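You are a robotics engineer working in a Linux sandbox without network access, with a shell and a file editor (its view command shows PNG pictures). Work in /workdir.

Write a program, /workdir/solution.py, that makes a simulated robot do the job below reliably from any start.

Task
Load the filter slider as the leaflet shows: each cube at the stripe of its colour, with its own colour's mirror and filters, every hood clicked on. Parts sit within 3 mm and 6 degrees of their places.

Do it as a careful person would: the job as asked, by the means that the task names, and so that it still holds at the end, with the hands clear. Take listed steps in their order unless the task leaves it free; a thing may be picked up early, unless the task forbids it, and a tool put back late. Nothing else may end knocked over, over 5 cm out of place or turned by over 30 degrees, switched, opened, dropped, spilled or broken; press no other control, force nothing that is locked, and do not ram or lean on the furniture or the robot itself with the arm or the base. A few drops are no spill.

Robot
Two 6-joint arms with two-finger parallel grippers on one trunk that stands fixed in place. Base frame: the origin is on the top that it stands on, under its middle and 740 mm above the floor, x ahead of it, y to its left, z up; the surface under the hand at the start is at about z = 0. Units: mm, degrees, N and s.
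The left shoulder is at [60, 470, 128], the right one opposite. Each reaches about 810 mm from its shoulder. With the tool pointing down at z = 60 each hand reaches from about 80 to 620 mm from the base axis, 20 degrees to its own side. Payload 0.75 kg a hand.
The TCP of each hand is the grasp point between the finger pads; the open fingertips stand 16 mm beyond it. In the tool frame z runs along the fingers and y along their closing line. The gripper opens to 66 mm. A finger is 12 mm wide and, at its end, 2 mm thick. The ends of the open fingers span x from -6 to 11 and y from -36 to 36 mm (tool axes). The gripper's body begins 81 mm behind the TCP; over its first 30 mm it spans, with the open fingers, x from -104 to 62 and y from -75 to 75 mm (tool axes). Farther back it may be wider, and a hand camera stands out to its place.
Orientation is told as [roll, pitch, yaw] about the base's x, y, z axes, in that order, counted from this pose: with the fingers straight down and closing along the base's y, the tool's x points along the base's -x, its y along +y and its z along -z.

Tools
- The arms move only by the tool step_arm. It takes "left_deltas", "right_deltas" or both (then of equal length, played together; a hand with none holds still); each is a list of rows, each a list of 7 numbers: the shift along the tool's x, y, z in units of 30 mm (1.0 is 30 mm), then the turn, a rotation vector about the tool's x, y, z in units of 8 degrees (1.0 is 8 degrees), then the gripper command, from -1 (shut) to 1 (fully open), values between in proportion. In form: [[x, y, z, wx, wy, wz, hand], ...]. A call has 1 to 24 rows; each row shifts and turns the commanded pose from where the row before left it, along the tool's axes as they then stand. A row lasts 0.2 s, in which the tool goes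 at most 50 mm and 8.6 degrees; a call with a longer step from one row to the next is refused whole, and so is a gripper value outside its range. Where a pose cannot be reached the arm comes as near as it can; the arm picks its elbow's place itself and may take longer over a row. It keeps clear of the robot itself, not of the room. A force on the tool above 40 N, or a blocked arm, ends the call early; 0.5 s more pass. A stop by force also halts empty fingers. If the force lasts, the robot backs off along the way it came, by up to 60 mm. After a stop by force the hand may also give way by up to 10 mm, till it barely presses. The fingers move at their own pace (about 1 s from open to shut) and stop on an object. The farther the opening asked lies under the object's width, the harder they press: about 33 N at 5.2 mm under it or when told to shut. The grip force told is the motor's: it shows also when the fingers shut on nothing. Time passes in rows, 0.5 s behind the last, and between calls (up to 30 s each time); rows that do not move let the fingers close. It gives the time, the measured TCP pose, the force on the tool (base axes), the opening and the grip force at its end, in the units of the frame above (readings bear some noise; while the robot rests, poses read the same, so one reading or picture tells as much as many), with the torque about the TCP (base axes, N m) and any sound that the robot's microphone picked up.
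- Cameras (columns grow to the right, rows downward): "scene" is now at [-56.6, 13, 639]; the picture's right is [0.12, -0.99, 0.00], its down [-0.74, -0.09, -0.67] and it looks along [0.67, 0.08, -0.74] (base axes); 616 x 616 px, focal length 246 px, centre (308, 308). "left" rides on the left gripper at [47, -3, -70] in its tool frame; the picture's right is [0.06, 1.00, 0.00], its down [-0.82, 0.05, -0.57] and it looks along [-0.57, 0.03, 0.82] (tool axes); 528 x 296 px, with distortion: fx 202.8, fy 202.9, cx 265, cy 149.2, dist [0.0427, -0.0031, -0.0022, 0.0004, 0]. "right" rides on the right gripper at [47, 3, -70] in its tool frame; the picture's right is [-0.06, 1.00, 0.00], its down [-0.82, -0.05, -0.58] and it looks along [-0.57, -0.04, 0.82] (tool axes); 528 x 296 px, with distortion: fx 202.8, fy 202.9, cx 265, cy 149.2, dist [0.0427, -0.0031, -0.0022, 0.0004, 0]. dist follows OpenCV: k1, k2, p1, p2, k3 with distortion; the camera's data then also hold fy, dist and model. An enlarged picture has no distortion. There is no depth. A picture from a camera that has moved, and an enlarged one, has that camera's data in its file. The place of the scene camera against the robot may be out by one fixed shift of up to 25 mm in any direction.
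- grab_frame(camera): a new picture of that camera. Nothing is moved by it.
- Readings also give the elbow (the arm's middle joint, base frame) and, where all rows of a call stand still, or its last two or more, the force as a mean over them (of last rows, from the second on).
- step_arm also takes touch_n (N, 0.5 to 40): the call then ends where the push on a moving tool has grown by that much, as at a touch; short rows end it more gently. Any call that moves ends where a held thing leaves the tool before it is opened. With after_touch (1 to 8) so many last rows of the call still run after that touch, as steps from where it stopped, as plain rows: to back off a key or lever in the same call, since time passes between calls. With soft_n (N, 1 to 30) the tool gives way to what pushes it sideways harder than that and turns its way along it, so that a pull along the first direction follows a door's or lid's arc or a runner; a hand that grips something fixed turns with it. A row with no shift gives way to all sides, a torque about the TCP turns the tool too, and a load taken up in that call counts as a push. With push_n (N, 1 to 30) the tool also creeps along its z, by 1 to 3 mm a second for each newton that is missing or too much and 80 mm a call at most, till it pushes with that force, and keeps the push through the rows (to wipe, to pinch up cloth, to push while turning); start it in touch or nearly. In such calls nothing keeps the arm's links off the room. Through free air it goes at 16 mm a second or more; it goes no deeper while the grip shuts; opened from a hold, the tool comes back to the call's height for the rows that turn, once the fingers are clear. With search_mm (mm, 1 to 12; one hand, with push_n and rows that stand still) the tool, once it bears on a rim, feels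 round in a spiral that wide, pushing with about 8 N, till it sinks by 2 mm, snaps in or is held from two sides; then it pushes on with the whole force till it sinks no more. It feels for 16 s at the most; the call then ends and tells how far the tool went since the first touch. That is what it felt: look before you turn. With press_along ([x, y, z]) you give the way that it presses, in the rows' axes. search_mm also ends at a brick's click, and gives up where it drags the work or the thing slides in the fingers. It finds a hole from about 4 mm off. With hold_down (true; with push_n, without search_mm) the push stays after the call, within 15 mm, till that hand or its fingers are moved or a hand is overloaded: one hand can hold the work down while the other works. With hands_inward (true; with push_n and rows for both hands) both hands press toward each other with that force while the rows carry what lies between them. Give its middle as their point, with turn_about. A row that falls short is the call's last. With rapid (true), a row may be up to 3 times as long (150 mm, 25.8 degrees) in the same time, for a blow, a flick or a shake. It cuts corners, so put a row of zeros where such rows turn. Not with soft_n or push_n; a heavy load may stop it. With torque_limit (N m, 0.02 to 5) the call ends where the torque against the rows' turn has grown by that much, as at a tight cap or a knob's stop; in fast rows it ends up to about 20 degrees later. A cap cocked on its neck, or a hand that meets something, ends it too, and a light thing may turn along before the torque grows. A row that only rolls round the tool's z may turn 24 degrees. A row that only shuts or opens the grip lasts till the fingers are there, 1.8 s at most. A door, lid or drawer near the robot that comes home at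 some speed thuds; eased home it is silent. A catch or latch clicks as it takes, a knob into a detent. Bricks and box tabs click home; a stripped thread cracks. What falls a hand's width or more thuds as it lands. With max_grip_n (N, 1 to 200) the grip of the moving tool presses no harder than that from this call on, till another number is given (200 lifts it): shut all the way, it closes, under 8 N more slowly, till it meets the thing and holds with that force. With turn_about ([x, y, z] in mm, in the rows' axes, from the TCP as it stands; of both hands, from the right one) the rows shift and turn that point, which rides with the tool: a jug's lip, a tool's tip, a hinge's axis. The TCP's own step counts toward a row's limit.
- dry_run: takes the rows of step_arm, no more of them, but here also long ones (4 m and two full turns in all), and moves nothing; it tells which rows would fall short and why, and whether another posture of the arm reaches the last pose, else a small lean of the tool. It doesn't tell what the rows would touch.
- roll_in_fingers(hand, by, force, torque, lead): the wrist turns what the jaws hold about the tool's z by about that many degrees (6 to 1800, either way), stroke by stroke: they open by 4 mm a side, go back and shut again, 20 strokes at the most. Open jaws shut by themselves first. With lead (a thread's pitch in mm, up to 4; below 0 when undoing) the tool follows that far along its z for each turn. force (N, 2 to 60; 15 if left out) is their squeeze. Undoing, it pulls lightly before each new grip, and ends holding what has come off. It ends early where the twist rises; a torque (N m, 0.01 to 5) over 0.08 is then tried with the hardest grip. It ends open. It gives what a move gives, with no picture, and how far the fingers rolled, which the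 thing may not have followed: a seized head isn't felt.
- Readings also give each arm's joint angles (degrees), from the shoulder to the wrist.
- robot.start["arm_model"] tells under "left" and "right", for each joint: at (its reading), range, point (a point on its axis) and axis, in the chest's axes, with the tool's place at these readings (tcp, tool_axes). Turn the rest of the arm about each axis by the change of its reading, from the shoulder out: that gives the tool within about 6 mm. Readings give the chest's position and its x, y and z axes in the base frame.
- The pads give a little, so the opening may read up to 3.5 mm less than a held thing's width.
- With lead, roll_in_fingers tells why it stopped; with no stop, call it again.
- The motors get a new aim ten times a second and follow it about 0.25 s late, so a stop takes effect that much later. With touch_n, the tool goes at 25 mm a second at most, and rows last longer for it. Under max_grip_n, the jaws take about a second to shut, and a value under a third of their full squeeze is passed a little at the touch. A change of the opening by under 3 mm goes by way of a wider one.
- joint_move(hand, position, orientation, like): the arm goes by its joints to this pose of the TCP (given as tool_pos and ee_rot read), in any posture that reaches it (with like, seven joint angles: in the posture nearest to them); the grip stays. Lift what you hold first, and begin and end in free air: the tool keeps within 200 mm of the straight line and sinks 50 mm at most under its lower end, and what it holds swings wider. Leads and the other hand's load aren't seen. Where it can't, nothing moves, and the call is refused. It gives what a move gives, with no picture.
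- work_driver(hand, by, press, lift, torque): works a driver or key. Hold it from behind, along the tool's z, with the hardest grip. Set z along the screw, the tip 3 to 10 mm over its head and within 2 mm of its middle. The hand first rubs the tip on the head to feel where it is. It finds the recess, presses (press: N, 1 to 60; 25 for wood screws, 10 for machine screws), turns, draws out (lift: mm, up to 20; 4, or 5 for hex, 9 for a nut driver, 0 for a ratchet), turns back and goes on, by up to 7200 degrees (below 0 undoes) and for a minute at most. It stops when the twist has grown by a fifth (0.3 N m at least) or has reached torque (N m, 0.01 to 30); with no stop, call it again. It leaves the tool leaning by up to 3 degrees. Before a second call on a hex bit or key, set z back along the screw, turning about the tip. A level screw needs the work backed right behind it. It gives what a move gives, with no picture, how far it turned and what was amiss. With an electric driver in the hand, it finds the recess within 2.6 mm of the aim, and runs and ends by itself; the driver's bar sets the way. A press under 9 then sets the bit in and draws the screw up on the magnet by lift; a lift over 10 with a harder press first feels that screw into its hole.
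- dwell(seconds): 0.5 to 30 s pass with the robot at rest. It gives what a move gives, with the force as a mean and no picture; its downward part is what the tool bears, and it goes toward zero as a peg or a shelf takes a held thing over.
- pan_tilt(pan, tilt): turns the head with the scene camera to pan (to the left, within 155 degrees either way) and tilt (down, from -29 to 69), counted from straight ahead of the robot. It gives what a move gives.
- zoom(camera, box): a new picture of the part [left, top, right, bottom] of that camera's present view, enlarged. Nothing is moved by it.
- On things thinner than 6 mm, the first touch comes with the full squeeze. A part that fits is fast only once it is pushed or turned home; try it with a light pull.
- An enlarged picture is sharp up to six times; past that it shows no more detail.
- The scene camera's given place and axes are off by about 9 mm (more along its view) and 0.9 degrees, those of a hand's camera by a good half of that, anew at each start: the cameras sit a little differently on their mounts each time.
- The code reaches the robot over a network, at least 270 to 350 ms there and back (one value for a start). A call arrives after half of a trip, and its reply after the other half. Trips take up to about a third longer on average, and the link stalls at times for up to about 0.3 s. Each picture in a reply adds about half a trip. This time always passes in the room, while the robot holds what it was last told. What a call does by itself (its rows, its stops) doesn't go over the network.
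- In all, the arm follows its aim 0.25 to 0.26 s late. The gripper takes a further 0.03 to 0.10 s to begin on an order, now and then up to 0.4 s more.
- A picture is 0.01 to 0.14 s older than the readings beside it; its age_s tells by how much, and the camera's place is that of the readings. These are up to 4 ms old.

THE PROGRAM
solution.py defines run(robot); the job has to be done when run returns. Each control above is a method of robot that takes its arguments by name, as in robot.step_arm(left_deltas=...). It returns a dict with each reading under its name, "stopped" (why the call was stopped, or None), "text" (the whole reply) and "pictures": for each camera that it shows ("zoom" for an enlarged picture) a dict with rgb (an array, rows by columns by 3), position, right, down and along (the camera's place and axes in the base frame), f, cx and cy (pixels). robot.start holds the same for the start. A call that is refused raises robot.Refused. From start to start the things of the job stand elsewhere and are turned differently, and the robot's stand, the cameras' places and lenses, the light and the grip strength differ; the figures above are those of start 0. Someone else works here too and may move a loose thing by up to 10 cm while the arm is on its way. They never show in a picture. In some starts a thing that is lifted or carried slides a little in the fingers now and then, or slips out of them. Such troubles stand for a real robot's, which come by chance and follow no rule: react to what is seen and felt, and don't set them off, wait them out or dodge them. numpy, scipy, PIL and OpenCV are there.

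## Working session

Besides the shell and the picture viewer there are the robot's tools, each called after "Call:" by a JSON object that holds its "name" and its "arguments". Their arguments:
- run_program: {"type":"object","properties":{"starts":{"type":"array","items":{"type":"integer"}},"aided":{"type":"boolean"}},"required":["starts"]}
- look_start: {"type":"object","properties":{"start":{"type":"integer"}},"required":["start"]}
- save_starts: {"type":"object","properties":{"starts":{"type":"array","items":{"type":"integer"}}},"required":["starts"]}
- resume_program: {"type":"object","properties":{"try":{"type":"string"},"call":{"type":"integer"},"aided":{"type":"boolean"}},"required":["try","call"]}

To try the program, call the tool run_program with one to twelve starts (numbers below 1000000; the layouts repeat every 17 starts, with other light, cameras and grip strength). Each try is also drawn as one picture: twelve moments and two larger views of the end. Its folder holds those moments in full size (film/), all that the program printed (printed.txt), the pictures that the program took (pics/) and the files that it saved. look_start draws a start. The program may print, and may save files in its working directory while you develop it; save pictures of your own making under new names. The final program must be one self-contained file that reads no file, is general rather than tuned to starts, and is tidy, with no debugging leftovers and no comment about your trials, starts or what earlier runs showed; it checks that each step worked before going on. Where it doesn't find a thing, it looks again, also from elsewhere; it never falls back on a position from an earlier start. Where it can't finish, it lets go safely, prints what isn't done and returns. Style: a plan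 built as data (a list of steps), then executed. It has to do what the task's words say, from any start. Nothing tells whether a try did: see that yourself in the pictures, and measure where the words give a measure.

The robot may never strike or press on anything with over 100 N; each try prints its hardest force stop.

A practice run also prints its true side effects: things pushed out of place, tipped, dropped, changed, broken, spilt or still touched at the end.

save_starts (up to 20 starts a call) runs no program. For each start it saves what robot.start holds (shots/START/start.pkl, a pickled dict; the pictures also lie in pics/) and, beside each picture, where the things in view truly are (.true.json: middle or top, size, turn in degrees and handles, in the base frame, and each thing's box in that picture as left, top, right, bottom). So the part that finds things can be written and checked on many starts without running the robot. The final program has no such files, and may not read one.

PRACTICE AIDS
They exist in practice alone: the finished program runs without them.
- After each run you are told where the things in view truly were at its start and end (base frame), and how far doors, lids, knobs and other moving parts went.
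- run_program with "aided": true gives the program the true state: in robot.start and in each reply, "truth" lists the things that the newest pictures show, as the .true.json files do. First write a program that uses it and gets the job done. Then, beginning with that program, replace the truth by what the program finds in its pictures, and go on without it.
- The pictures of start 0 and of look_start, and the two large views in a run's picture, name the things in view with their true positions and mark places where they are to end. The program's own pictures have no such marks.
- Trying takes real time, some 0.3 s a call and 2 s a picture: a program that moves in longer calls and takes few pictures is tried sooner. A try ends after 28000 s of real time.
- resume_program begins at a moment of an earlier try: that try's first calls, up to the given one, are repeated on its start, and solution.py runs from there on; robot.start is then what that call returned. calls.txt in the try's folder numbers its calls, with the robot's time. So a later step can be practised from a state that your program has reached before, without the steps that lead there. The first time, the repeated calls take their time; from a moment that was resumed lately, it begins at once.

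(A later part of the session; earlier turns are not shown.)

```bash
cd /workdir; cat src/f_survey.py src/f_tumble.py src/g_plan.py
```

```text
# ---------------------------------------------------------------- the view from the scene camera

TABLE = np.stack(np.meshgrid(np.arange(30.0, 720, 3), np.arange(-620.0, 620, 3), indexing='ij'), -1)
ROBOT = Body(robot_shape(), np.eye(4), matched=False, margin=12.0)
SEARCH_AREAS = {'slider': ((270, 80), 240, np.arange(0, 360, 5)), 'rack': ((320, 320), 270, np.arange(-180, 0, 5)),
                'leaflet': ((500, 100), 330, steps_within(30, 3))}


def overview(robot):
    """The table in one large picture, pieced together from enlarged ones brought to the same brightness."""
    whole = robot.grab_frame(camera='scene')['pictures']['scene']['rgb']
    side, tiles, gains = len(whole) // 4, [], []
    for top, left in itertools.product(range(side, 4 * side, side), range(0, 4 * side, side)):
        tiles.append(enlarged(robot, 'scene', (left, top, left + side, top + side)))
        small = cv2.resize(tiles[-1].rgb, (side, side), interpolation=cv2.INTER_AREA) + 1.0
        part = whole[top:top + side, left:left + side] + 1.0
        usable = np.maximum(small, part).max(2) < 245
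        gains.append(np.median((part / small)[usable]) if usable.any() else 1.0)
    even = [cv2.convertScaleAbs(tile.rgb, alpha=gain / max(gains)) for tile, gain in zip(tiles, gains)]
    picture = tiles[0]
    picture.rgb = np.vstack([np.hstack(even[k:k + 4]) for k in (0, 4, 8)])
    picture.size = np.array(picture.rgb.shape[1::-1])
    return picture


def tints(rgb):
    """How far red, green and blue each stand out above the other two; over 1 counts as that colour."""
    return rgb / (np.maximum(np.roll(rgb, 1, -1), np.roll(rgb, 2, -1)) + 5) / (1.3, 1.1, 1.1)


def rack_with_tabs():
    shape, tab = rack_shape(), Shape(2.0)
    tab.block(rectangle(16, 6), OPTIC_SHOULDER, OPTIC_TOP, foot=0)
    for place in RACK_PLACES:
        shape.add(tab, place)
    return shape


class Survey:
    """One look at the whole table, which puts all that is loose on the chart."""

    def __init__(self, world, eye):
        self.world = world
        self.picture = overview(world.robot)
        self.picture.eye = self.picture.told if eye is None else eye
        self.levelled = eye is not None
        self.found = {}
        for thing in [thing for thing in world.things if thing.parent is None]:
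            body = self.stays(thing) or (self.fixture(thing) if thing.kind in SEARCH_AREAS else self.part(thing))
            thing.lost = body is None
            if body:
                self.found[thing] = body
                if eye is None and thing.kind != 'leaflet':
                    self.level()
        for thing, body in self.found.items():
            where = body.pose
            if lean_of(where) < 4 and abs(where[2, 3]) < 8:
                world.put(thing, flat(*where[:2, 3], yaw_of(where)), STANDING, charted=True)
            else:
                world.put(thing, where, FALLEN, charted=True)

    def covers(self):
        return [ROBOT] + [Body(body.shape, body.pose, matched=False, margin=2.0) for body in self.found.values()]

    def search(self, thing, where, radius, variants, step, shape=None):
        """The best fit of a thing round a pose; a coarse search is followed by a fine one."""
        body = Body(shape or self.world.whole(thing), where, spread(5, 5, 3 if self.levelled else 20, 1, 1, 4))
        corners = np.concatenate([thing.corners(0, where @ variant) for variant in variants])
        part = self.picture.part(np.concatenate([corners + aside for aside in lifted(circle(radius + 25), 0)]))
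        locate(part, body, [body] + self.covers(), disc(radius, step), variants, step, 5)
        if step > 3:
            where = flat(*body.pose[:2, 3], yaw_of(body.pose)) if self.levelled else body.pose
            return self.search(thing, where, 14, [turn('z', yaw) for yaw in steps_within(6, 2)], 2.5, shape)
        taken = any(norm(body.pose[:3, 3] - other.pose[:3, 3]) < 20 for other in self.found.values())
        return body if body.share > 0.6 and body.seen > 30 and not taken else None

    def stays(self, thing):
        """The thing, if it is still where it was."""
        if thing.lost or not thing.standing:
            return None
        body = self.search(thing, inv(self.world.chart.local) @ thing.pose, 9, [np.eye(4)], 3.0)
        return body if body and body.share > 0.75 else None

    def fixture(self, thing):
        middle, radius, yaws = SEARCH_AREAS[thing.kind]
        if thing.local is not None:
            last = inv(self.world.chart.local) @ thing.pose
            middle, radius, yaws = last[:2, 3], 140, yaw_of(last) + steps_within(60, 4)
        shape = rack_with_tabs() if thing.local is None and thing.kind == 'rack' else None
        return self.search(thing, shift(*middle), radius, [turn('z', yaw) for yaw in yaws], 7.0, shape)

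    def spots(self, colour, size, height):
        """Places, best first, where a patch about `size` mm wide has this colour (None: is dark)."""
        points = np.dstack([TABLE, np.full(TABLE.shape[:2], height)])
        rgb = self.picture.colours(points)
        tint = tints(rgb)
        if colour:
            mask = tint[..., COLOURS.index(colour)] > 1
        else:
            mask = (rgb.max(-1) < 0.5 * np.median(rgb.max(-1))) & (tint.max(-1) < 1)
        mask[mask] = ~hidden(points[mask], self.picture.eye[:3, 3], self.covers())
        inner, outer = (cv2.GaussianBlur(mask.astype(np.float32), (0, 0), size / part) for part in (9, 4))
        filled = inner - outer
        for _ in range(6):
            best = np.unravel_index(filled.argmax(), filled.shape)
            if filled[best] > 0.12:
                yield TABLE[best]
            filled[np.linalg.norm(TABLE - TABLE[best], axis=-1) < 0.8 * size] = 0

    def part(self, thing):
        yaws, best = np.arange(0, 90 if thing.kind == 'hood' else 360, 7.5), None
        for spot in self.spots(thing.colour, 56, 22.0):
            body = self.search(thing, shift(*spot), 24, [turn('z', yaw) for yaw in yaws], 3.0)
            if body and (best is None or body.share > best.share):
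                best = body
            if best and best.share > 0.8:
                break
        return best

    def level(self):
        """Corrects the camera's height and tilt so that what was found stands on the table."""
        eye = self.picture.eye[:3, 3]
        table = Body(None, pose(eye), spread(0.01, 0.01, 15, 1, 1, 0.001))
        bodies = []
        for body in self.found.values():
            foot = eye + (body.pose[:3, 3] - eye) * eye[2] / (eye[2] - body.pose[2, 3])
            bodies.append(Body(body.shape, flat(*(foot - eye)[:2], yaw_of(body.pose), -eye[2]),
                               spread(20, 20, 0.05, 0.01, 0.01, 3), table))
        part = self.picture.part(np.concatenate([thing.corners(20, body.pose) for thing, body in self.found.items()]))
        fit([part], [table] + bodies, (6, 4, 2.5, 1.5, 1.0, 0.7))
        back = pose(eye) @ inv(table.pose)
        self.picture.eye, self.levelled = back @ self.picture.eye, True
        for body, levelled in zip(self.found.values(), bodies):
            body.local = back @ levelled.pose

    def tint_along(self, a, b, where):
        """The mean tints along a line, given in the frame `where`."""
        return tints(self.picture.colours(apply(where, np.linspace(a, b, 20)))).mean(0)

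    def read_colours(self):
        """Reads the stripes' colours, and which optic stands in which place of the rack."""
        world = self.world
        slider, rack = self.found[world.slider].pose, self.found[world.rack].pose
        stripes = [self.tint_along((-18, 0, 0), (18, 0, 0), slider @ stripe) for stripe in STRIPES]
        for k, colour in zip(*linear_sum_assignment(stripes, maximize=True)):
            world.pockets[COLOURS[colour]] = POCKETS[k]
        scores = []
        for place in RACK_PLACES:
            bodies = [Body(SHAPES[kind], rack @ place, spread(0.7, 0.7, 0.7, 0.5, 0.5, 0.5)) for kind in OPTICS]
            for body in bodies:
                fit([self.picture], [body, Body(SHAPES['rack'], rack, matched=False)], (1.5, 1.0, 0.7, 0.5))
            tint = self.tint_along((-6, 0, 40), (6, 0, 40), rack @ place)
            scores.append([body.share + 2 * (k == tint.argmax()) for body in bodies for k in range(3)])
        optics = list(itertools.product(OPTICS, COLOURS))
        for place, optic in zip(*linear_sum_assignment(scores, maximize=True)):
            world.things.append(Thing(*optics[optic], RACK_PLACES[place], world.rack))
# ---------------------------------------------------------------- finding what has fallen

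MIDDLES = {'cube': 18, 'hood': 14, **{kind: 20 for kind in OPTICS}}
SYMMETRIES = {'cube': 360, 'hood': 90, **{kind: 180 for kind in OPTICS}}


def attitudes(kind, step, yaw_step):
    """The ways a part may lie, about its middle: tipped and rolled in steps of `step` degrees, at every yaw."""
    for tipped in range(0, 181, step):
        upright = tipped % 180 == 0
        count = 1 if upright else int(np.ceil(90 / step * np.sin(tipped * DEG))) * SYMMETRIES[kind] // 90
        for rolled in np.arange(count) / count * SYMMETRIES[kind]:
            for yaw in np.arange(0, SYMMETRIES[kind] if upright else 360, yaw_step):
                yield turn('z', yaw) @ turn('y', tipped) @ turn('z', rolled) @ shift(z=-MIDDLES[kind])


def coloured(rgb, colour):
    """Where a picture has this colour (None: is dark)."""
    tint = tints(rgb)
    if colour:
        return tint[..., COLOURS.index(colour)] > 1
    return (rgb.max(-1) < 0.5 * np.median(rgb.max(-1))) & (tint.max(-1) < 1)


def heed_only_new(picture, colour, scenery, per_mm):
    """Makes only such edges count as lie by this colour and do not belong to the scenery."""
    def kernel(mm):
        return cv2.getStructuringElement(cv2.MORPH_ELLIPSE, (2 * int(mm * per_mm) + 1,) * 2)

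    mask = cv2.morphologyEx(coloured(picture.blurred(0.7), colour).astype(np.float32), cv2.MORPH_CLOSE, kernel(13))
    picture.heeded = cv2.dilate(mask, kernel(2))
    for body in scenery:
        _, _, uv, normal, _ = edge_samples(picture, body, scenery)
        for point, along in zip(uv, normal[:, ::-1] * (1, -1) * per_mm):
            cv2.line(picture.heeded, *np.rint([point - along, point + along]).astype(int), 0, int(1.4 * per_mm + 1))
    return mask


def search_fallen(world, arm, thing, spot):
    """Pictures the place round a spot and returns the best fit of a thing there, however it may lie."""
    picture = arm.picture(spot + 62 * np.r_[np.eye(3)[:2], -np.eye(3)[:2], 0.6 * np.eye(3)[2:]])
    scenery = [fingers_of(arm)]
    for other in world.loose():
        if other is not world.leaflet and norm(other.pose[:2, 3] - spot[:2]) < 70 + SIZES[other.kind][0] / 2:
            sigma = world.unsure(arm, other) + SIGHTING_NOISE
            body = Body(world.whole(other), other.pose, sigma)
            search_near(picture, body, scenery)
            clear = body.share > CLEAR_VIEW and body.seen > FEW
            scenery.append(Body(body.shape, body.pose if clear else other.pose, matched=False, margin=-1.0))
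    mask = heed_only_new(picture, thing.colour, scenery, picture.f / norm(spot - picture.eye[:3, 3]))
    places = np.concatenate([disc(45, 3) + (*spot[:2], z) for z in range(4, 76, 11)])
    uv = picture.pixels(places).astype(np.float32)
    places = places[(cv2.remap(mask, uv[None], None, cv2.INTER_NEAREST)[0] > 0)
                    & ~hidden(places, picture.eye[:3, 3], scenery)]
    best = Body(None, pose(spot))
    for step, yaw_step in ((90, 7.5), (15, 15)) if len(places) else ():
        start = Body(world.whole(thing), pose(places.mean(0)))
        for move in sweep(picture, start, [start], places - places.mean(0), attitudes(thing.kind, step, yaw_step), 3, 16):
            body = Body(start.shape, start.pose @ move, spread(5, 5, 5, 6, 6, 6))
            fit([picture], [body] + scenery, (4.5, 3, 2, 1.2, 0.7, 0.5))
            best = max(best, body, key=lambda other: other.merit)
    return best, picture, scenery
# ---------------------------------------------------------------- choosing grips and ways

Grip = namedtuple('Grip', 'tip width opening release cost')
Leg = namedtuple('Leg', 'arm grip host seat cost')
PALM = palm_hull()
LENS = (43, 0, -84)
PLANNED_STRETCH = 584.0
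RELAY_COST = 1.6


def grips_of(kind):
    """The ways to hold a part: the fingertips' pose in its frame, its width there, and the openings to use.

    A grip that puts the camera straight above the part costs extra, as the part's sides do not show then.
    """
    if kind in OPTICS:
        thickness = OPTICS[kind][1]
        pinches = [(yaw, 32.7, thickness, 22, 11, 0.0) for yaw in (0, 180)]
        pinches += [(yaw, 33, 16, 30, 22, 0.7) for yaw in (90, 270)]
    else:
        pinches = [(yaw, 13 if kind == 'cube' else 6.5, 56, 66, 66, 0.0) for yaw in (0, 90, 180, 270)]
    grips = []
    for (yaw, height, *sizes, cost), tilt in itertools.product(pinches, steps_within(32, 8)):
        tip = flat(0, 0, yaw, height + 5 * np.sin(abs(tilt) * DEG)) @ turn('y', tilt) @ DOWN
        overhead = max(0.0, 1 - norm(apply(tip, LENS)[:2]) / 30)
        grips.append(Grip(tip, *sizes, cost + 1.5 * overhead))
    return grips


def gap_between(shape, where, room):
    """The least distance between a shape at a pose and the things in the room, the table included."""
    points = apply(where, shape.points)
    near = room.points[np.abs(room.points - where[:3, 3]).max(1) < 280]
    return min(points[:, 2].min(), room.distances(points).min(),
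               shape.distances(apply(inv(where), near)).min(initial=np.inf))


class Planner:
    """Chooses how to move one thing (or an empty hand) among all the others as they stand now."""

    def __init__(self, world, thing=None, failed=()):
        self.world, self.thing, self.failed = world, thing, failed
        self.room = Shape()
        self.room.add(ROBOT.shape, np.eye(4))
        for other in world.loose():
            if other is not thing:
                self.room.add(world.whole(other, thing), other.pose)
        self.fingers = functools.cache(finger_hull)

    def strain(self, arm, tip, gap, rise):
        """How awkward it is to bring the fingertips straight down to a pose; infinite if it cannot be done."""
        lean = 180 - lean_of(tip)
        stretch = norm(wrist_from(arm.side, shift(z=rise) @ tip))
        if lean > 55 or stretch > PLANNED_STRETCH:
            return np.inf
        q = inverse(arm.side, tip)
        travel = np.minimum(q - JOINT_RANGE[0], JOINT_RANGE[1] - q).min()
        if travel < 8:
            return np.inf
        fingers, palm = gap_between(self.fingers(gap), tip, self.room), gap_between(PALM, tip, self.room)
        if fingers < 1.5 or palm < 3:
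            return np.inf
        tight = np.clip([1 - fingers / 8, 1 - palm / 35, 1 - travel / 25, (stretch - 555) / 40], 0, None)
        return (lean / 20) ** 2 + tight ** 2 @ (1.0, 2.0, 1.0, 0.5) + (q[5] / 600) ** 2

    def mistrust(self, arm, grip):
        """The extra cost of a grip like those of the legs that have failed."""
        return sum(leg.arm is arm and norm(log(inv(leg.grip.tip) @ grip.tip)[3:]) < 12 * DEG
                   for leg in self.failed) ** 2 / 2

    def holds(self, where, taking):
        """All arms and grips that can take the thing at a pose, or leave it there, with their strain."""
        options = [(self.strain(arm, where @ grip.tip, grip.opening if taking else grip.release, 25 if taking else 40)
                    + grip.cost + self.mistrust(arm, grip), arm, grip)
                   for arm in self.world.arms for grip in grips_of(self.thing.kind)]
        return sorted((option for option in options if option[0] < np.inf), key=lambda option: option[0])

    def cheapest(self, holds, where, taking):
        """The least total strain of these holds when they are also used at another pose."""
        best = (np.inf, None, None)
        for cost, arm, grip in holds:
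            if cost + ((180 - lean_of(where @ grip.tip)) / 20) ** 2 < best[0]:
                cost += self.strain(arm, where @ grip.tip, grip.opening if taking else grip.release, 40)
                best = min(best, (cost, arm, grip), key=lambda option: option[0])
        return best

    def free_spots(self, count):
        """Clear places on the table; those that both arms reach come first."""
        grid = np.array([(x, y, 10.0) for x in range(110, 420, 20) for y in range(-400, 420, 20)])
        space = self.room.distances(grid)
        far = np.max([np.linalg.norm(grid[:, :2] - shoulder[:2], axis=1) for shoulder in SHOULDERS.values()], axis=0)
        spots = []
        for k in np.argsort(np.maximum(far, 540) - 1.5 * np.minimum(space, 75)):
            if space[k] > 52 and len(spots) < count and all(norm(grid[k, :2] - spot) > 45 for spot in spots):
                spots.append(grid[k, :2])
        return spots

    def rests(self):
        """Where the thing may wait between two grips: (host or None for the table, pose there)."""
        if self.thing.kind in OPTICS:
            return [(self.world.rack, self.thing.home)]
        return [(None, flat(*spot, yaw)) for spot in self.free_spots(8) for yaw in range(0, 180, 30)]

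    def next_leg(self, host, seat, in_hand=None):
        """The first leg of the best way to a seat: straight there, or to a rest for another grip."""
        start = [(0.0, *in_hand)] if in_hand else self.holds(self.thing.pose, True)
        cost, arm, grip = self.cheapest(start, host.pose @ seat, False)
        best = Leg(arm, grip, host, seat, cost + (self.mistrust(*in_hand) if in_hand else 0))
        finish = self.holds(host.pose @ seat, False)
        if not start or not finish or best.cost <= start[0][0] + finish[0][0] + RELAY_COST:
            return best
        for rest_host, rest in self.rests():
            where = rest if rest_host is None else rest_host.pose @ rest
            cost, arm, grip = self.cheapest(start, where, False)
            if cost + RELAY_COST + finish[0][0] < best.cost:
                cost += RELAY_COST + self.cheapest(finish, where, True)[0]
                best = min(best, Leg(arm, grip, rest_host, rest, cost), key=lambda leg: leg.cost)
        return best

    def outlook(self, arm, tip):
        """A pose to look from: this one or, after each failure, another beside it."""
        poses = [pose(tip[:3, :3] @ aside * (1, 1, 0)) @ tip for aside in ((0, 45, 0), (0, -45, 0), (40, 0, 0))]
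        poses = [tip] + [other for other in poses if self.strain(arm, other, arm.opening, 0) < np.inf]
        return poses[len(self.failed) % len(poses)]

    def viewpoints(self, thing):
        """Empty hands and poses from which a thing shows obliquely: the handiest from each of four sides."""
        corners, best = thing.corners(), []
        for yaw in yaw_of(thing.pose) + np.arange(45, 360, 90):
            options = []
            for arm, tilt in itertools.product(self.world.arms, (0, -15, 15, -30, 30)):
                tip = flat(*corners.mean(0)[:2], yaw, corners[:, 2].max() + 30) @ turn('y', tilt) @ DOWN @ shift(35)
                effort = np.abs(inverse(arm.side, tip) - arm.joints) @ (3, 1, 1, 1, 1, 1) / 120
                options.append((np.inf if self.world.held(arm) else self.strain(arm, tip, 66, 0) + effort, arm, tip))
            best.append(min(options, key=lambda option: option[0]))
        return [(arm, tip) for cost, arm, tip in sorted(best, key=lambda option: option[0]) if cost < np.inf]

    def way(self, arm, goal, margin):
        """Stops on a way to a pose: up, over by the lowest way that keeps the margin, and down."""
        hand = Shape()
        held = self.world.held(arm)
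        for shape, where in [(PALM, np.eye(4)), (finger_hull(arm.opening), np.eye(4))] + (
                [(SHAPES[held.kind], held.local)] if held else []):
            hand.add(shape, where)
        start, best = arm.pose, (-np.inf, None)
        for height, back in itertools.product(range(60, 260, 20), (0, 90, 180)):
            up, over = (leaned(arm.side, shift(z=max(0.0, height - tip[2, 3])) @ tip) for tip in (start, goal))
            stops = [up, over]
            if back:
                middle = between(arm.side, up, over, [0.5])[0]
                stops.insert(1, leaned(arm.side, shift(max(-back, 150 - middle[0, 3])) @ middle))
            gap = np.inf
            for a, b in zip(stops, stops[1:]):
                for tip in between(arm.side, a, b, np.linspace(0, 1, 13)):
                    if gap > best[0]:
                        gap = min(gap, gap_between(hand, tip, self.room))
            if gap > best[0] + 2:
                best = (gap, stops + [goal])
            if gap >= margin:
                break
        return best[1]
```

```bash
cd /workdir; cat src/h_job.py; cat dev/hooks.py dev/drop.py dev/exp5.py; cat tmp/find.py tmp/drops.py
```

```text
# ---------------------------------------------------------------- the job

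Step = namedtuple('Step', 'kind colour')
PLAN = [Step(kind, colour) for kind in ('cube', 'mirror', 'narrow filter', 'wide filter', 'hood') for colour in COLOURS]
Rim = namedtuple('Rim', 'height probes')
RIMS = {'slider': [Rim(5, [6])], 'rack': [Rim(13, [6, 12])], 'cube': [Rim(30, [6, 15])]}
HOOD_RIMS = [Rim(21, [6]), Rim(6, [6])]
HOVER = 8
ALIGNED = spread(0.6, 0.6, 2.2, 1.0, 1.0, 0.8)
SEATED = spread(2.0, 2.0, 1.8, 4.0, 4.0, 4.0)
NUDGES = np.array([(0, 0), (0, 0), (1, 0), (-1, 0), (0, 0.8), (0, -0.8)])
TRIES = 12


class Job:
    """Carries out the steps, and sorts things out when one goes wrong."""

    def __init__(self, robot):
        self.robot = robot
        self.world = World(robot)
        self.eye = None
        self.busy = None
        self.grip = None
        self.failed = []

    # ------------------------------------------------------------ looking round

    def begin(self):
        for arm in self.world.arms:
            arm.anchor(max(0.0, 240 - arm.pose[2, 3]))
            arm.move(parking(arm))
        for arm in self.world.arms:
            if not arm.find_fingers():
                raise Trouble(f'the {arm.side} fingers do not show in their camera')
        self.robot.pan_tilt(pan=0, tilt=48)
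        survey = Survey(self.world, None)
        self.eye = survey.picture.eye
        if self.world.slider.lost or self.world.rack.lost or self.world.leaflet.lost:
            raise Trouble('the slider, the rack or the leaflet does not show')
        survey.read_colours()

    def use(self, arm):
        """Parks the arm that worked last, unless it is this one."""
        if self.busy not in (arm, None):
            self.travel(self.busy, parking(self.busy))
        self.busy = arm

    def travel(self, arm, goal, margin=20.0):
        goal = leaned(arm.side, goal)
        for stop in Planner(self.world).way(arm, goal, margin):
            if np.abs(log(inv(arm.pose) @ stop) / spread(4, 4, 4, 2, 2, 2)).max() > 1:
                arm.move(stop)

    def approach(self, arm, thing, tip):
        """Brings the hand to where it has a good view of a thing that it is to reach at the pose `tip`."""
        self.use(arm)
        doubt = 2 * self.world.unsure(arm, thing)[2]
        self.travel(arm, Planner(self.world, None, self.failed).outlook(arm, shift(z=doubt) @ tip), 18 + doubt)

    # ------------------------------------------------------------ taking and leaving

    def take(self, arm, thing, grip):
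        world = self.world
        above = thing.corners()[:, 2].max() - (thing.pose @ grip.tip)[2, 3] + 4
        arm.opening = grip.opening
        self.approach(arm, thing, shift(z=above + 55) @ thing.pose @ grip.tip @ shift(20))
        seen = world.see(arm, thing, None if thing.parent is None else thing.corners(60))
        arm.move(leaned(arm.side, shift(z=above + 12) @ seen @ grip.tip), 20)
        seen = world.see(arm, thing, thing.corners(12, seen), seen)
        arm.move(shift(z=above) @ seen @ grip.tip, 10)
        arm.settle(shift(z=above) @ seen @ grip.tip, spread(1, 1, 2.5, 1.2, 1.2, 1))
        seen = world.see(arm, thing, thing.corners(12, seen), seen)
        arm.move(seen @ grip.tip, 8)
        arm.settle(seen @ grip.tip, spread(1.2, 0.8, 1.2, 1.2, 1.2, 1))
        arm.grip(0.0)
        if not grip.width - 3.6 < arm.gap < grip.width + 1.5:
            width = arm.gap
            arm.grip(grip.opening)
            raise Trouble(f'the fingers closed to {width} mm on the {thing}')
        slack = log(inv(seen @ grip.tip) @ arm.pose) * (1, 0, 1, 1, 1, 0)
        thing.parent, thing.local, self.grip = arm, inv(grip.tip @ exp(slack)), grip
        thing.checked = thing.clicked = False
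        arm.move(leaned(arm.side, shift(z=40) @ arm.pose), 8, free=False)
        world.see_held(arm, arm.picture(thing.corners(12)))

    def lower(self, arm, thing, where, pace, free=False):
        arm.move(where @ inv(thing.local), pace, free)

    def insert(self, arm, thing, host, seat):
        """Lines the held thing up over each rim of its seat in turn, pushes it home and lets go."""
        world = self.world
        rims = HOOD_RIMS if thing.kind == 'hood' else RIMS[host.kind]
        top = rims[0].height

        def at(height, aside=(0, 0)):
            return seen @ seat @ shift(*aside, height)

        def look():
            return world.see(arm, host, np.r_[thing.corners(4), thing.corners(16, at(top))[:4]], seen)

        seen = host.pose
        self.approach(arm, host, at(top + 40) @ inv(thing.local))
        seen = world.see(arm, host, np.r_[thing.corners(4), thing.corners(45, at(0))])
        arm.move(leaned(arm.side, at(top + 20) @ inv(thing.local)), 20)
        seen, arm.heard = look(), False
        for rim, probes in rims:
            drift, hover = np.zeros(2), rim + (HOVER if thing.kind in OPTICS else 5)
            for nudge in NUDGES:
                aside = nudge - drift
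                self.lower(arm, thing, at(hover, aside), 6, True)
                for _ in range(4):
                    arm.settle(at(hover, aside), ALIGNED, thing.local, 8)
                    seen = look()
                    if np.abs(log(inv(at(hover, aside)) @ thing.pose) / ALIGNED).max() < 1.3:
                        break
                for depth in probes:
                    self.lower(arm, thing, at(rim - depth, aside), 2.5)
                    seen = look() if depth == probes[0] else seen
                    reached = (inv(at(rim, aside)) @ thing.pose)[:3, 3]
                    if reached[2] > 1 - depth / 2:
                        break
                else:
                    break
                drift = np.clip(0.6 * reached[:2], -1.2, 1.2)
                if thing.kind in OPTICS and abs(reached[2]) > 2:
                    # Seen edge on, a slide in the fingers hardly shows; where the foot met the rim tells it.
                    thing.local = inv(arm.pose) @ shift(z=-np.clip(reached[2], -2, 8)) @ thing.pose
            else:
                raise Trouble(f'the {thing} does not go into its place')
        for press in (3, 6, 9, 12) if thing.kind == 'hood' else (1,):
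            self.lower(arm, thing, at(-press), 3)
            if arm.heard:
                break
        thing.clicked = arm.heard
        self.let_go(arm, thing, host, seat)

    def lay(self, arm, thing, where):
        self.use(arm)
        self.travel(arm, shift(z=30) @ where @ inv(thing.local))
        self.world.see_held(arm, arm.picture(thing.corners(12)))
        self.lower(arm, thing, shift(z=6) @ where, 8, True)
        self.lower(arm, thing, shift(z=-2) @ where, 3)
        self.let_go(arm, thing, None, where)

    def let_go(self, arm, thing, host, seat):
        if host is None:
            self.world.put(thing, seat, STANDING)
        else:
            thing.parent, thing.local = host, seat
        arm.relax()
        arm.grip(self.grip.release)
        arm.move(leaned(arm.side, shift(z=36) @ arm.pose), 8, free=False)

    def inspect(self, thing):
        """Looks at a thing that was put in its seat, from other sides too if it does not seem to be home."""
        sightings = []
        for arm, tip in Planner(self.world).viewpoints(thing)[:3]:
            arm.opening = 66.0
            self.approach(arm, thing, tip)
            off = self.world.see_seated(arm, thing)
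            if off is not None and is_small(off):
                thing.checked = True
                return
            sightings += [] if off is None else [off]
        if len(sightings) < 2:
            thing.parent, thing.local, thing.lost = None, thing.pose, True
            raise Trouble(f'the {thing} does not show in its seat')
        thing.local, thing.checked = thing.local @ sightings[-1], True

    # ------------------------------------------------------------ steps

    def seat_for(self, step):
        if step.kind == 'cube':
            return self.world.slider, self.world.pockets[step.colour]
        return self.world.named('cube', step.colour)[0], HOOD_SEAT if step.kind == 'hood' else SLOTS[step.kind]

    def part_for(self, step):
        """The step's part; of the hoods the one that is there already, else a held one, else the nearest."""
        if step.kind != 'hood':
            return self.world.named(*step)[0]
        cube = self.seat_for(step)[0]
        hoods = [hood for hood in self.world.named('hood') if hood.parent is cube or not isinstance(hood.parent, Thing)]
        return min(hoods, key=lambda hood: (hood.parent is None, hood.lost, hood.lost or norm((hood.pose - cube.pose)[:, 3])))

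    def is_done(self, step):
        thing, (host, seat) = self.part_for(step), self.seat_for(step)
        return (thing.parent is host and thing.checked and (thing.clicked or thing.kind != 'hood')
                and is_small(inv(seat) @ thing.local))

    def advance(self, step):
        """Brings the step's part one leg nearer to its seat."""
        thing, (host, seat) = self.part_for(step), self.seat_for(step)
        for missing in (thing, host.root):
            if missing.lost:
                raise Trouble(f'the {missing} is not in sight')
        if thing.parent is host and not thing.checked:
            return self.inspect(thing)
        held = isinstance(thing.parent, Arm)
        in_hand = (thing.parent, self.grip._replace(tip=inv(thing.local))) if held else None
        leg = Planner(self.world, thing, self.failed).next_leg(host, seat, in_hand)
        if leg.cost == np.inf:
            raise Trouble(f'there is no way to bring the {thing} to its place')
        try:
            if not held:
                self.take(leg.arm, thing, leg.grip)
            if leg.host is None:
                self.lay(leg.arm, thing, leg.seat)
            else:
                self.insert(leg.arm, thing, leg.host, leg.seat)
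        except Trouble:
            self.failed.append(leg)
            raise

    def regroup(self):
        """Backs off upward, notes what has left the hand, parks and looks at the table anew."""
        arm = self.busy
        if arm:
            arm.move(leaned(arm.side, shift(z=40) @ arm.pose), 8, free=False)
            thing = self.world.held(arm)
            if thing and arm.gap < 0.4 * self.grip.width:
                thing.parent, thing.local, thing.lost = None, thing.pose, True
            self.use(None)
            arm.anchor()
        Survey(self.world, self.eye)

    def do(self, step):
        """Works at a step until it is seen to be done; tells whether it is."""
        troubled, self.failed = False, []
        for _ in range(TRIES):
            try:
                if troubled:
                    self.regroup()
                    troubled = False
                self.advance(step)
            except (Trouble, self.robot.Refused) as trouble:
                print(f'{step.colour} {step.kind}: {trouble}')
                troubled = True
            if self.is_done(step):
                return True
        return False


def is_small(offset):
    return np.abs(log(offset) / SEATED).max() < 1


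def parking(arm):
    return shift(260, 1.1 * SHOULDERS[arm.side][1], 290) @ DOWN


def run(robot):
    job = Job(robot)
    job.begin()
    for k, step in enumerate(PLAN):
        if not job.do(step):
            print('Not done:', ', '.join(f'{colour} {kind}' for kind, colour in PLAN[k:]))
            break
    job.use(None)
# ---- dev hooks
import sys as _sys; _sys.path.insert(0,'/workdir/dev')
import devlog as _dl, os as _os
np.set_printoptions(precision=2,suppress=True,linewidth=200)
_last={}; _n=[0]
_print=print; _txt=[]
def print(*a,**k):
    if not _txt: _txt.append(open('dev.txt','w'))
    _print(*a,**k,file=_txt[0],flush=True)
    if a and isinstance(a[0],str) and a[0][:1].isalpha(): _print('t=%d'%_last.get('t',0),*a,**k)
_fit0=fit
def fit(pictures,bodies,*a,**k):
    _fit0(pictures,bodies,*a,**k); _last['fit']=(pictures[0],bodies)
def _draw(pic,bodies,scale=1.5,text=''):
    im=cv2.resize(pic.rgb,None,fx=scale,fy=scale,interpolation=cv2.INTER_CUBIC)
    for b in bodies:
        if not b.matched: continue
        i,l,uv,n,side=edge_samples(pic,b,bodies)
        if not len(i): continue
        off,tr=seek_edges(pic,uv,n,side,3)
        for p,o,t in zip(uv,off,tr):
            cv2.circle(im,tuple(np.rint(((p+.5)*scale-.5)*16).astype(int)),16,(255,255,0) if t>.25 and abs(o)<1.1 else (255,0,255),-1,cv2.LINE_AA,4)
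    for c,w in (((0,0,0),3),((255,255,255),1)): cv2.putText(im,text,(4,16),0,.5,c,w,cv2.LINE_AA)
    return im
def _save(tag):
    if 'fit' not in _last: return
    _os.makedirs('ov',exist_ok=True); _n[0]+=1; pic,bodies=_last['fit']
    t='%d %s '%(_n[0],tag)+' '.join('%d/%d'%(b.found,b.seen) for b in bodies if b.matched)
    cv2.imwrite('ov/%03d.jpg'%_n[0],_draw(pic,bodies,text=t)[...,::-1],[cv2.IMWRITE_JPEG_QUALITY,88]); return t
def _tw(T): e=log(T); return np.r_[e[:3],e[3:]/DEG]
def _wrap(cls,name):
    f0=getattr(cls,name)
    def f(self,*a,**k):
        try: return f0(self,*a,**k)
        finally: print('     ',_save(name+' '+' '.join(str(x) for x in a if isinstance(x,Thing))),_state())
    setattr(cls,name,f)
def _snap(w):
    ix=lambda o:None if o is None else ('arm',w.arms.index(o)) if isinstance(o,Arm) else 'chart' if o is w.chart else w.things.index(o)
    return dict(arms=[{k:copy.deepcopy(v) for k,v in vars(a).items() if k not in('robot','lens','reply')} for a in w.arms],
        things=[dict(vars(t),parent=ix(t.parent)) for t in w.things],rows=[(ix(o),r) for o,r in w.rows.items()],doubt=w.doubt.copy(),chart=w.chart.local,pockets=w.pockets)
def _case(cls,name):
    f0=getattr(cls,name)
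    def f(self,arm,thing,*a):
        self.robot.note('case',dict(fn=name,n=_n[0]+1,world=_snap(self),arm=self.arms.index(arm),thing=self.things.index(thing),args=a))
        r=f0(self,arm,thing,*a)
        if name=='see_seated': print('     SEAT',None if r is None else _tw(r),thing.clicked,_last.get('beats'))
        return r
    setattr(cls,name,f)
_beats0=Body.beats
def _beats(self,o):
    _last['beats']='%d/%d vs %d/%d'%(self.found,self.seen,o.found,o.seen); return _beats0(self,o)
Body.beats=_beats
_held0=World.see_held
def _held(self,arm,picture):
    t=self.held(arm); b=t.local; _last['beats']=None
    try: return _held0(self,arm,picture)
    finally:
        d=_tw(inv(b)@t.local)
        if _last['beats'] or np.abs(d).max()>1.5: print('       HELD change',d,_last['beats'])
World.see_held=_held
for _m in ('see','see_seated'): _case(World,_m); _wrap(World,_m)
_send0=Arm.send
def _send(self,aims):
    b=self.joints.copy()
    try: _send0(self,aims)
    finally:
        _last['t']=self.reply['time']; _last['arm']=self
        self.robot.note('send',dict(side=self.side,aims=np.array(aims),before=b,after=self.joints.copy(),offsets=self.offsets.copy()))
        for l in self.reply['text'].split('\n'):
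            if 'sound' in l or 'click' in l or 'heard' in l: print('    SOUND',l)
Arm.send=_send

def _state():
    a=_last['arm']; return 't %.0f gap %.1f F %s'%(a.reply['time'],a.gap,a.reply[a.side+'_force'])
def _trace(cls,name,after=None):
    f0=getattr(cls,name)
    def f(self,*a,**k):
        print('  >',name,*[str(x) if isinstance(x,Thing) else x.side if isinstance(x,Arm) else 'lean %.0f w %d'%(180-lean_of(x.tip),x.width) if isinstance(x,Grip) else ' '.join(x) if isinstance(x,Step) else '' for x in a],'t=%d'%_last.get('t',0))
        r=f0(self,*a,**k)
        if after: after(self,*a)
        return r
    setattr(cls,name,f)
_trace(Job,'do'); _trace(Job,'take',lambda s,arm,t,g:print('     held',_save('held'),_tw(g.tip@t.local),'gap',arm.gap,'offsets',arm.offsets))
_trace(Job,'insert'); _trace(Job,'lay'); _trace(Job,'inspect')
_trace(Job,'regroup',lambda s:print('     map',[(str(t),'lost' if t.lost else t.pose[:3,3].round().tolist()) for t in s.world.things if t.parent is None]))
_lower0=Job.lower
def _lower(self,arm,thing,where,*a):
    _lower0(self,arm,thing,where,*a); print('       lower miss',_tw(inv(where)@thing.pose),_state())
Job.lower=_lower
_settle0=Arm.settle
def _settle(self,goal,tol,tool=np.eye(4),tries=6):
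    t0=self.reply['time']; ok=_settle0(self,goal,tol,tool,tries); print('       settle',ok,'%.0fs'%(self.reply['time']-t0),_tw(inv(goal)@self.pose@tool)); return ok
Arm.settle=_settle
_do1=Job.do
def _do(self,step):
    ok=_do1(self,step)
    if not ok: print('FAILED',step)
    return ok or (step.kind!='cube' and not any(self.world.held(a) for a in self.world.arms))
Job.do=_do
_run0=run
def run(robot): _run0(_dl.Recorder(robot))
# ---- dev: fakes slip-outs by opening the fingers in mid-carry
_rng=np.random.default_rng(); _drop={'left':None,'which':lambda thing:False,'job':None}
class _Dropper(_dl.Recorder):
    def step_arm(self,**kw):
        call=_dl.Recorder.__getattr__(self,'step_arm'); (key,rows),=kw.items()
        if _drop['left'] is None or rows[0][6]>-0.99: return call(**kw)
        way=np.cumsum([30*norm(r[:3])+0.6*8*norm(r[3:6])+3 for r in rows])
        if way[-1]<_drop['left']: _drop['left']-=way[-1]; return call(**kw)
        j=int(np.searchsorted(way,_drop['left'])); _drop['left']=None
        w=_drop['job'].grip.width; rows=[list(r) for r in rows[:j+2]][:22]+[[0]*7]*2
        for r in rows[min(j,21):]: r[6]=min(1,(w+10)/33-1)
        call(**{key:rows}); rep=call(**{key:[[0,0,0,0,0,0,-1]]*3})
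        return dict(rep,stopped='FAKE: the held thing left the tool')
_take1=Job.take
def _take(self,arm,thing,grip,*a):
    _drop['job']=self; _take1(self,arm,thing,grip,*a)
    if _drop['which'](thing):
        far=norm((self.world.slider.pose-thing.pose)[:2,3]) if thing.kind in OPTICS else 250
        _drop['left']=_rng.uniform(0,far+230); print('DROP planned for',thing,'after %.0f'%_drop['left'])
Job.take=_take
_let1=Job.let_go
def _let(self,*a): _drop['left']=None; _let1(self,*a)
Job.let_go=_let
NM={'cube':'filter cube','hood':'light hood'}
def run(robot):
    robot=_Dropper(robot); job=Job(robot); job.begin(); w=job.world
    cubes=_os.getcwd()[-1] in '08'
    def truth(): return robot.grab_frame(camera='scene')['truth']
    for step in (PLAN[:3]*3 if cubes else PLAN):
        if not cubes and step.kind=='cube':
            if not job.do(step): return
            continue
        _drop['which']=lambda t:True; job.failed=[]
        thing=job.part_for(step)
        if thing.lost or job.is_done(step): continue
        job.use(None); before=truth()
        try:
            for _ in range(3):
                job.advance(step)
                if job.is_done(step): break
            continue
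        except Trouble as e: print('trouble',e)
        if not isinstance(thing.parent,Arm) or thing.parent.gap>2: job.regroup(); continue
        arm=thing.parent; at=thing.pose
        arm.move(leaned(arm.side,shift(z=40)@arm.pose),8,free=False)
        thing.parent,thing.local,thing.lost=None,at,True
        job.use(None); arm.anchor(); after=truth(); nm=NM.get(thing.kind,thing.kind)
        new=[u for u in after if u['name']==nm and all(norm(np.subtract(u['centre'],v['centre']))>3 or abs(u['tilt']-v['tilt'])>3 for v in before if v['name']==nm)]
        print('FELL',thing,'from',at[:3,3].round(),'to',[(u['centre'],u['tilt'],u['foot_top_z']) for u in new])
        robot.note('scene',dict(world=_snap(w),thing=w.things.index(thing),eye=job.eye,truth=new)); overview(robot)
        spot=np.array(new[0]['centre']) if new else at[:3,3]*(1,1,0)+(0,0,20)
        if spot[2]<-5: continue
        ghost=Thing('hood',local=shift(*(spot+_rng.uniform(-8,8,3)*(1,1,0))*(1,1,0),)@shift(z=spot[2]-18))
        for arm,tip in Planner(w).viewpoints(ghost)[:2]:
            arm.opening=66.0; job.use(arm); job.travel(arm,leaned(arm.side,shift(z=35)@tip@shift(-12)),40)
            robot.note('hunt',dict(world=_snap(w),thing=w.things.index(thing),arm=w.arms.index(arm),spot=ghost.corners().mean(0),truth=new))
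            arm.picture(ghost.corners(30))
        if new and thing.kind in ('cube','hood') and new[0]['tilt']<3 and spot[2]<20:
            if cubes: w.put(thing,flat(*spot[:2],new[0]['yaw']),STANDING*3)
        if thing.kind=='hood' and thing.lost: w.things.remove(thing); w.things.append(Thing('hood',local=np.eye(4),parent=w.leaflet))
    job.use(None)
exec(open('/workdir/tmp/drops.py').read())
import os
if not os.path.exists('tmp/dropcases.pkl'):
    D=[d for r in RUNS for d in drops(r) if d['hunts']]
    pickle.dump([[(c.start,c.d,c.z) for c in d['hunts']] for d in D],open('tmp/dropcases.pkl','wb'))
D=pickle.load(open('tmp/dropcases.pkl','rb')); os.makedirs('tmp/fo',exist_ok=True)
ks=eval(sys.argv[1])
for k in ks:
    for v,a in enumerate(D[k]):
        c=Case(*a); w,arm,t=c.make(); t0=time.time()
        best,pic,sc=search_fallen(w,arm,t,c.spot)
        mid=apply(best.pose,(0,0,SIZES[t.kind][2]/2)); tr=c.truth[0] if c.truth else dict(centre=(0,0,0),tilt=-1)
        s='%d.%d %s %d/%d=%.2f tilt %.0f/%d'%(k,v,t,best.found,best.seen,best.share,lean_of(best.pose),tr['tilt'])
        print(s,mid-tr['centre'],'%.0fs'%(time.time()-t0),flush=True)
        im=draw(pic,[best]+sc,1.5); h=cv2.resize(pic.heeded,im.shape[1::-1])>0; im[~h]=im[~h]*.7
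        cv2.putText(im,s,(4,24),0,.8,(255,255,255),2); cv2.imwrite('tmp/fo/%d.%d.jpg'%(k,v),im[...,::-1])
exec(open('/workdir/tmp/case.py').read())
def drops(run):
    L=dl.load(glob.glob('/workdir/runs/'+run)[0]+'/log.pkl',decode=False); st=dec(L[0][2]); out=[]
    for k,e in enumerate(L):
        if e[0]=='note' and e[1]['tag']=='scene':
            out.append(dict(e[1]['data'],start=st,run=run,shots=[x for x in L[k+1:k+14]],hunts=[]))
        if e[0]=='note' and e[1]['tag']=='hunt':
            out[-1]['hunts'].append(Case(st,e[1]['data'],L[k+1][2]))
    return out
RUNS=['017_start%d'%s for s in (220,228,221,222,223,224)]
```

```bash
cd /workdir; ls runs | tr '\n' ' '; echo; grep -il "stopped" runs/01[3-6]*/printed.txt; grep -ih "stopped" runs/01[3-6]*/printed.txt | cut -c1-250
```

```text
002_start6 003_start6 004_start6 005_start1 005_start10 005_start2 005_start4 006_start14 006_start6 007_start2 007_start3 008_start2 009_start11 009_start2 009_start3 009_start4 010_start3 010_start4 011_start11 011_start2 011_start3 012_start100 012_start101 012_start102 012_start103 012_start104 012_start105 012_start106 012_start107 012_start108 013_start109 013_start110 013_start111 013_start112 013_start113 013_start114 013_start115 013_start116 014_start102 014_start105 014_start108 014_start112 015_start200 015_start201 015_start202 015_start203 015_start205 015_start206 016_start204 016_start207 016_start208 016_start209 016_start210 016_start211 016_start212 016_start213 017_start220 017_start221 017_start222 017_start223 017_start224 017_start228 
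runs/014_start112/printed.txt
runs/016_start209/printed.txt
t=834 red wide filter: the left arm was stopped: stopped in row 7 (left hand): the held thing left the tool; the commanded pose is now the measured one
t=1101 red hood: the left arm was stopped: stopped in row 10 (left hand): the held thing left the tool; the commanded pose is now the measured one
```

```bash
cd /workdir; cat tmp/case.py dev/devlog.py dev/ov.py; cat tmp/r1.txt tmp/r2.txt | tail -n +23
```

```text
exec(open('/workdir/tmp/sv.py').read())
import pickle,time
np.set_printoptions(precision=2)
def tw(T): e=log(T); return np.r_[e[:3],e[3:]/DEG]
def dec(rep): return dict(rep,pictures={c:dict(p,rgb=cv2.imdecode(p['rgb'],-1)) for c,p in rep['pictures'].items()})
class Case:
    def __init__(s,start,note,zoom): s.start,s.d,s.z=start,note,zoom; s.__dict__.update(note)
    def zoom(s,**kw): return dec(s.z)
    def make(s):
        w=World(s); d=s.d['world']
        for a,v in zip(w.arms,d['arms']): vars(a).update(copy.deepcopy(v))
        w.things=[Thing(t['kind']) for t in d['things']]
        ob=lambda i:None if i is None else w.chart if i=='chart' else w.arms[i[1]] if isinstance(i,tuple) else w.things[i]
        for t,v in zip(w.things,d['things']): vars(t).update(v,parent=ob(v['parent']))
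        w.slider,w.rack,w.leaflet=w.things[:3]; w.rows={ob(i):r for i,r in d['rows']}; w.doubt=d['doubt'].copy(); w.chart.local=d['chart']; w.pockets=d['pockets']
        return w,w.arms[s.arm],w.things[s.thing]
def cases(run):
    L=dl.load(glob.glob('/workdir/runs/'+run)[0]+'/log.pkl',decode=False); st=dec(L[0][2]); out={}
    for k,e in enumerate(L):
        if e[0]=='note' and e[1]['tag']=='case':
            z=next((x for x in L[k:k+4] if x[0]=='zoom'),None)
            if z: out[e[1]['data']['n']]=Case(st,e[1]['data'],z[2])
    return out
"""Development only: records every call and reply of a try."""
import pickle, cv2, numpy as np
class Recorder:
    def __init__(self, robot, path='log.pkl'):
        self._r = robot; self._f = open(path, 'wb'); self.Refused = robot.Refused; self.start = robot.start
        self._dump('start', {}, robot.start)
    def _dump(self, name, kw, rep):
        if isinstance(rep, dict):
            rep = dict(rep)
            rep['pictures'] = {c: dict(p, rgb=cv2.imencode('.png', p['rgb'])[1]) for c, p in rep.get('pictures', {}).items()}
        pickle.dump((name, kw, rep), self._f); self._f.flush()
    def note(self, tag, data):
        self._dump('note', {'tag': tag, 'data': data}, None)
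    def __getattr__(self, name):
        fn = getattr(self._r, name)
        def call(**kw):
            try:
                rep = fn(**kw)
            except self.Refused as e:
                self._dump(name, kw, 'REFUSED ' + str(e)); raise
            self._dump(name, kw, rep); return rep
        return call
def load(path, decode=True):
    out = []
    with open(path, 'rb') as f:
        while True:
            try: name, kw, rep = pickle.load(f)
            except (EOFError, pickle.UnpicklingError): break
            if decode and isinstance(rep, dict):
                for p in rep['pictures'].values(): p['rgb'] = cv2.imdecode(p['rgb'], -1)
            out.append((name, kw, rep))
    return out
def sheet(ims, cols, path, scale=1.0):
    h = max(i.shape[0] for i in ims); w = max(i.shape[1] for i in ims)
    rows = (len(ims) + cols - 1) // cols
    g = np.zeros((rows * h, cols * w, 3), np.uint8)
    for k, i in enumerate(ims):
        g[k // cols * h:k // cols * h + i.shape[0], k % cols * w:k % cols * w + i.shape[1]] = i
    if scale != 1: g = cv2.resize(g, None, fx=scale, fy=scale, interpolation=cv2.INTER_AREA if scale < 1 else cv2.INTER_CUBIC)
    cv2.imwrite(path, g[..., ::-1])
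def plot(panels, path, w=1300, h=170):
    """panels: list of (title, [(xs, ys, colour, line?)])"""
    ims = []
    for title, series in panels:
        im = np.full((h, w, 3), 255, np.uint8)
        X = np.concatenate([s[0] for s in series]); Y = np.concatenate([s[1] for s in series])
        fx = lambda x: 45 + (np.asarray(x) - X.min()) / max(np.ptp(X), 1e-9) * (w - 55)
        fy = lambda y: h - 8 - (np.asarray(y) - Y.min()) / max(np.ptp(Y), 1e-9) * (h - 16)
        st = min((s for s in (.05, .1, .2, .5, 1, 2, 5, 10, 20, 50, 100) if np.ptp(Y) / s < 7), default=200)
        for y in np.arange(np.ceil(Y.min() / st) * st, Y.max(), st):
            cv2.line(im, (45, int(fy(y))), (w, int(fy(y))), (220,) * 3); cv2.putText(im, '%g' % round(y, 2), (2, int(fy(y)) + 4), 0, .4, (0, 0, 0))
        for xs, ys, c, line in series:
            P = np.rint(np.c_[fx(xs), fy(ys)]).astype(np.int32)
            if line: cv2.polylines(im, [P], False, c, 1, cv2.LINE_AA)
            for p in P: cv2.circle(im, tuple(p), 1 if line else 2, c, -1)
        cv2.putText(im, title, (50, 14), 0, .5, (0, 0, 0)); im[-1] = 0; ims.append(im)
    sheet(ims, 1, path)
import sys,cv2,glob; sys.path.insert(0,'/workdir/dev'); import devlog as dl
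ims=[]
for a in sys.argv[3:]:
    r,ns=a.split(':'); d=sorted(glob.glob('/workdir/runs/%s'%(r if '_' in r else '*_start'+r)))[-1]
    ims+=[cv2.imread('%s/ov/%03d.jpg'%(d,int(n)))[...,::-1] for n in ns.split(',')]
dl.sheet(ims,int(sys.argv[1]),'/workdir/tmp/a.png',float(sys.argv[2]))
12.1 blue narrow filter 278/286=0.97 tilt 89/90 [-0.2  -4.56 -2.25] 15s
14.0 green wide filter 241/265=0.91 tilt 1/0 [ 2.   -0.8  -2.83] 13s
14.1 green wide filter 227/266=0.85 tilt 2/0 [ 1.68 -1.87 -3.67] 12s
```

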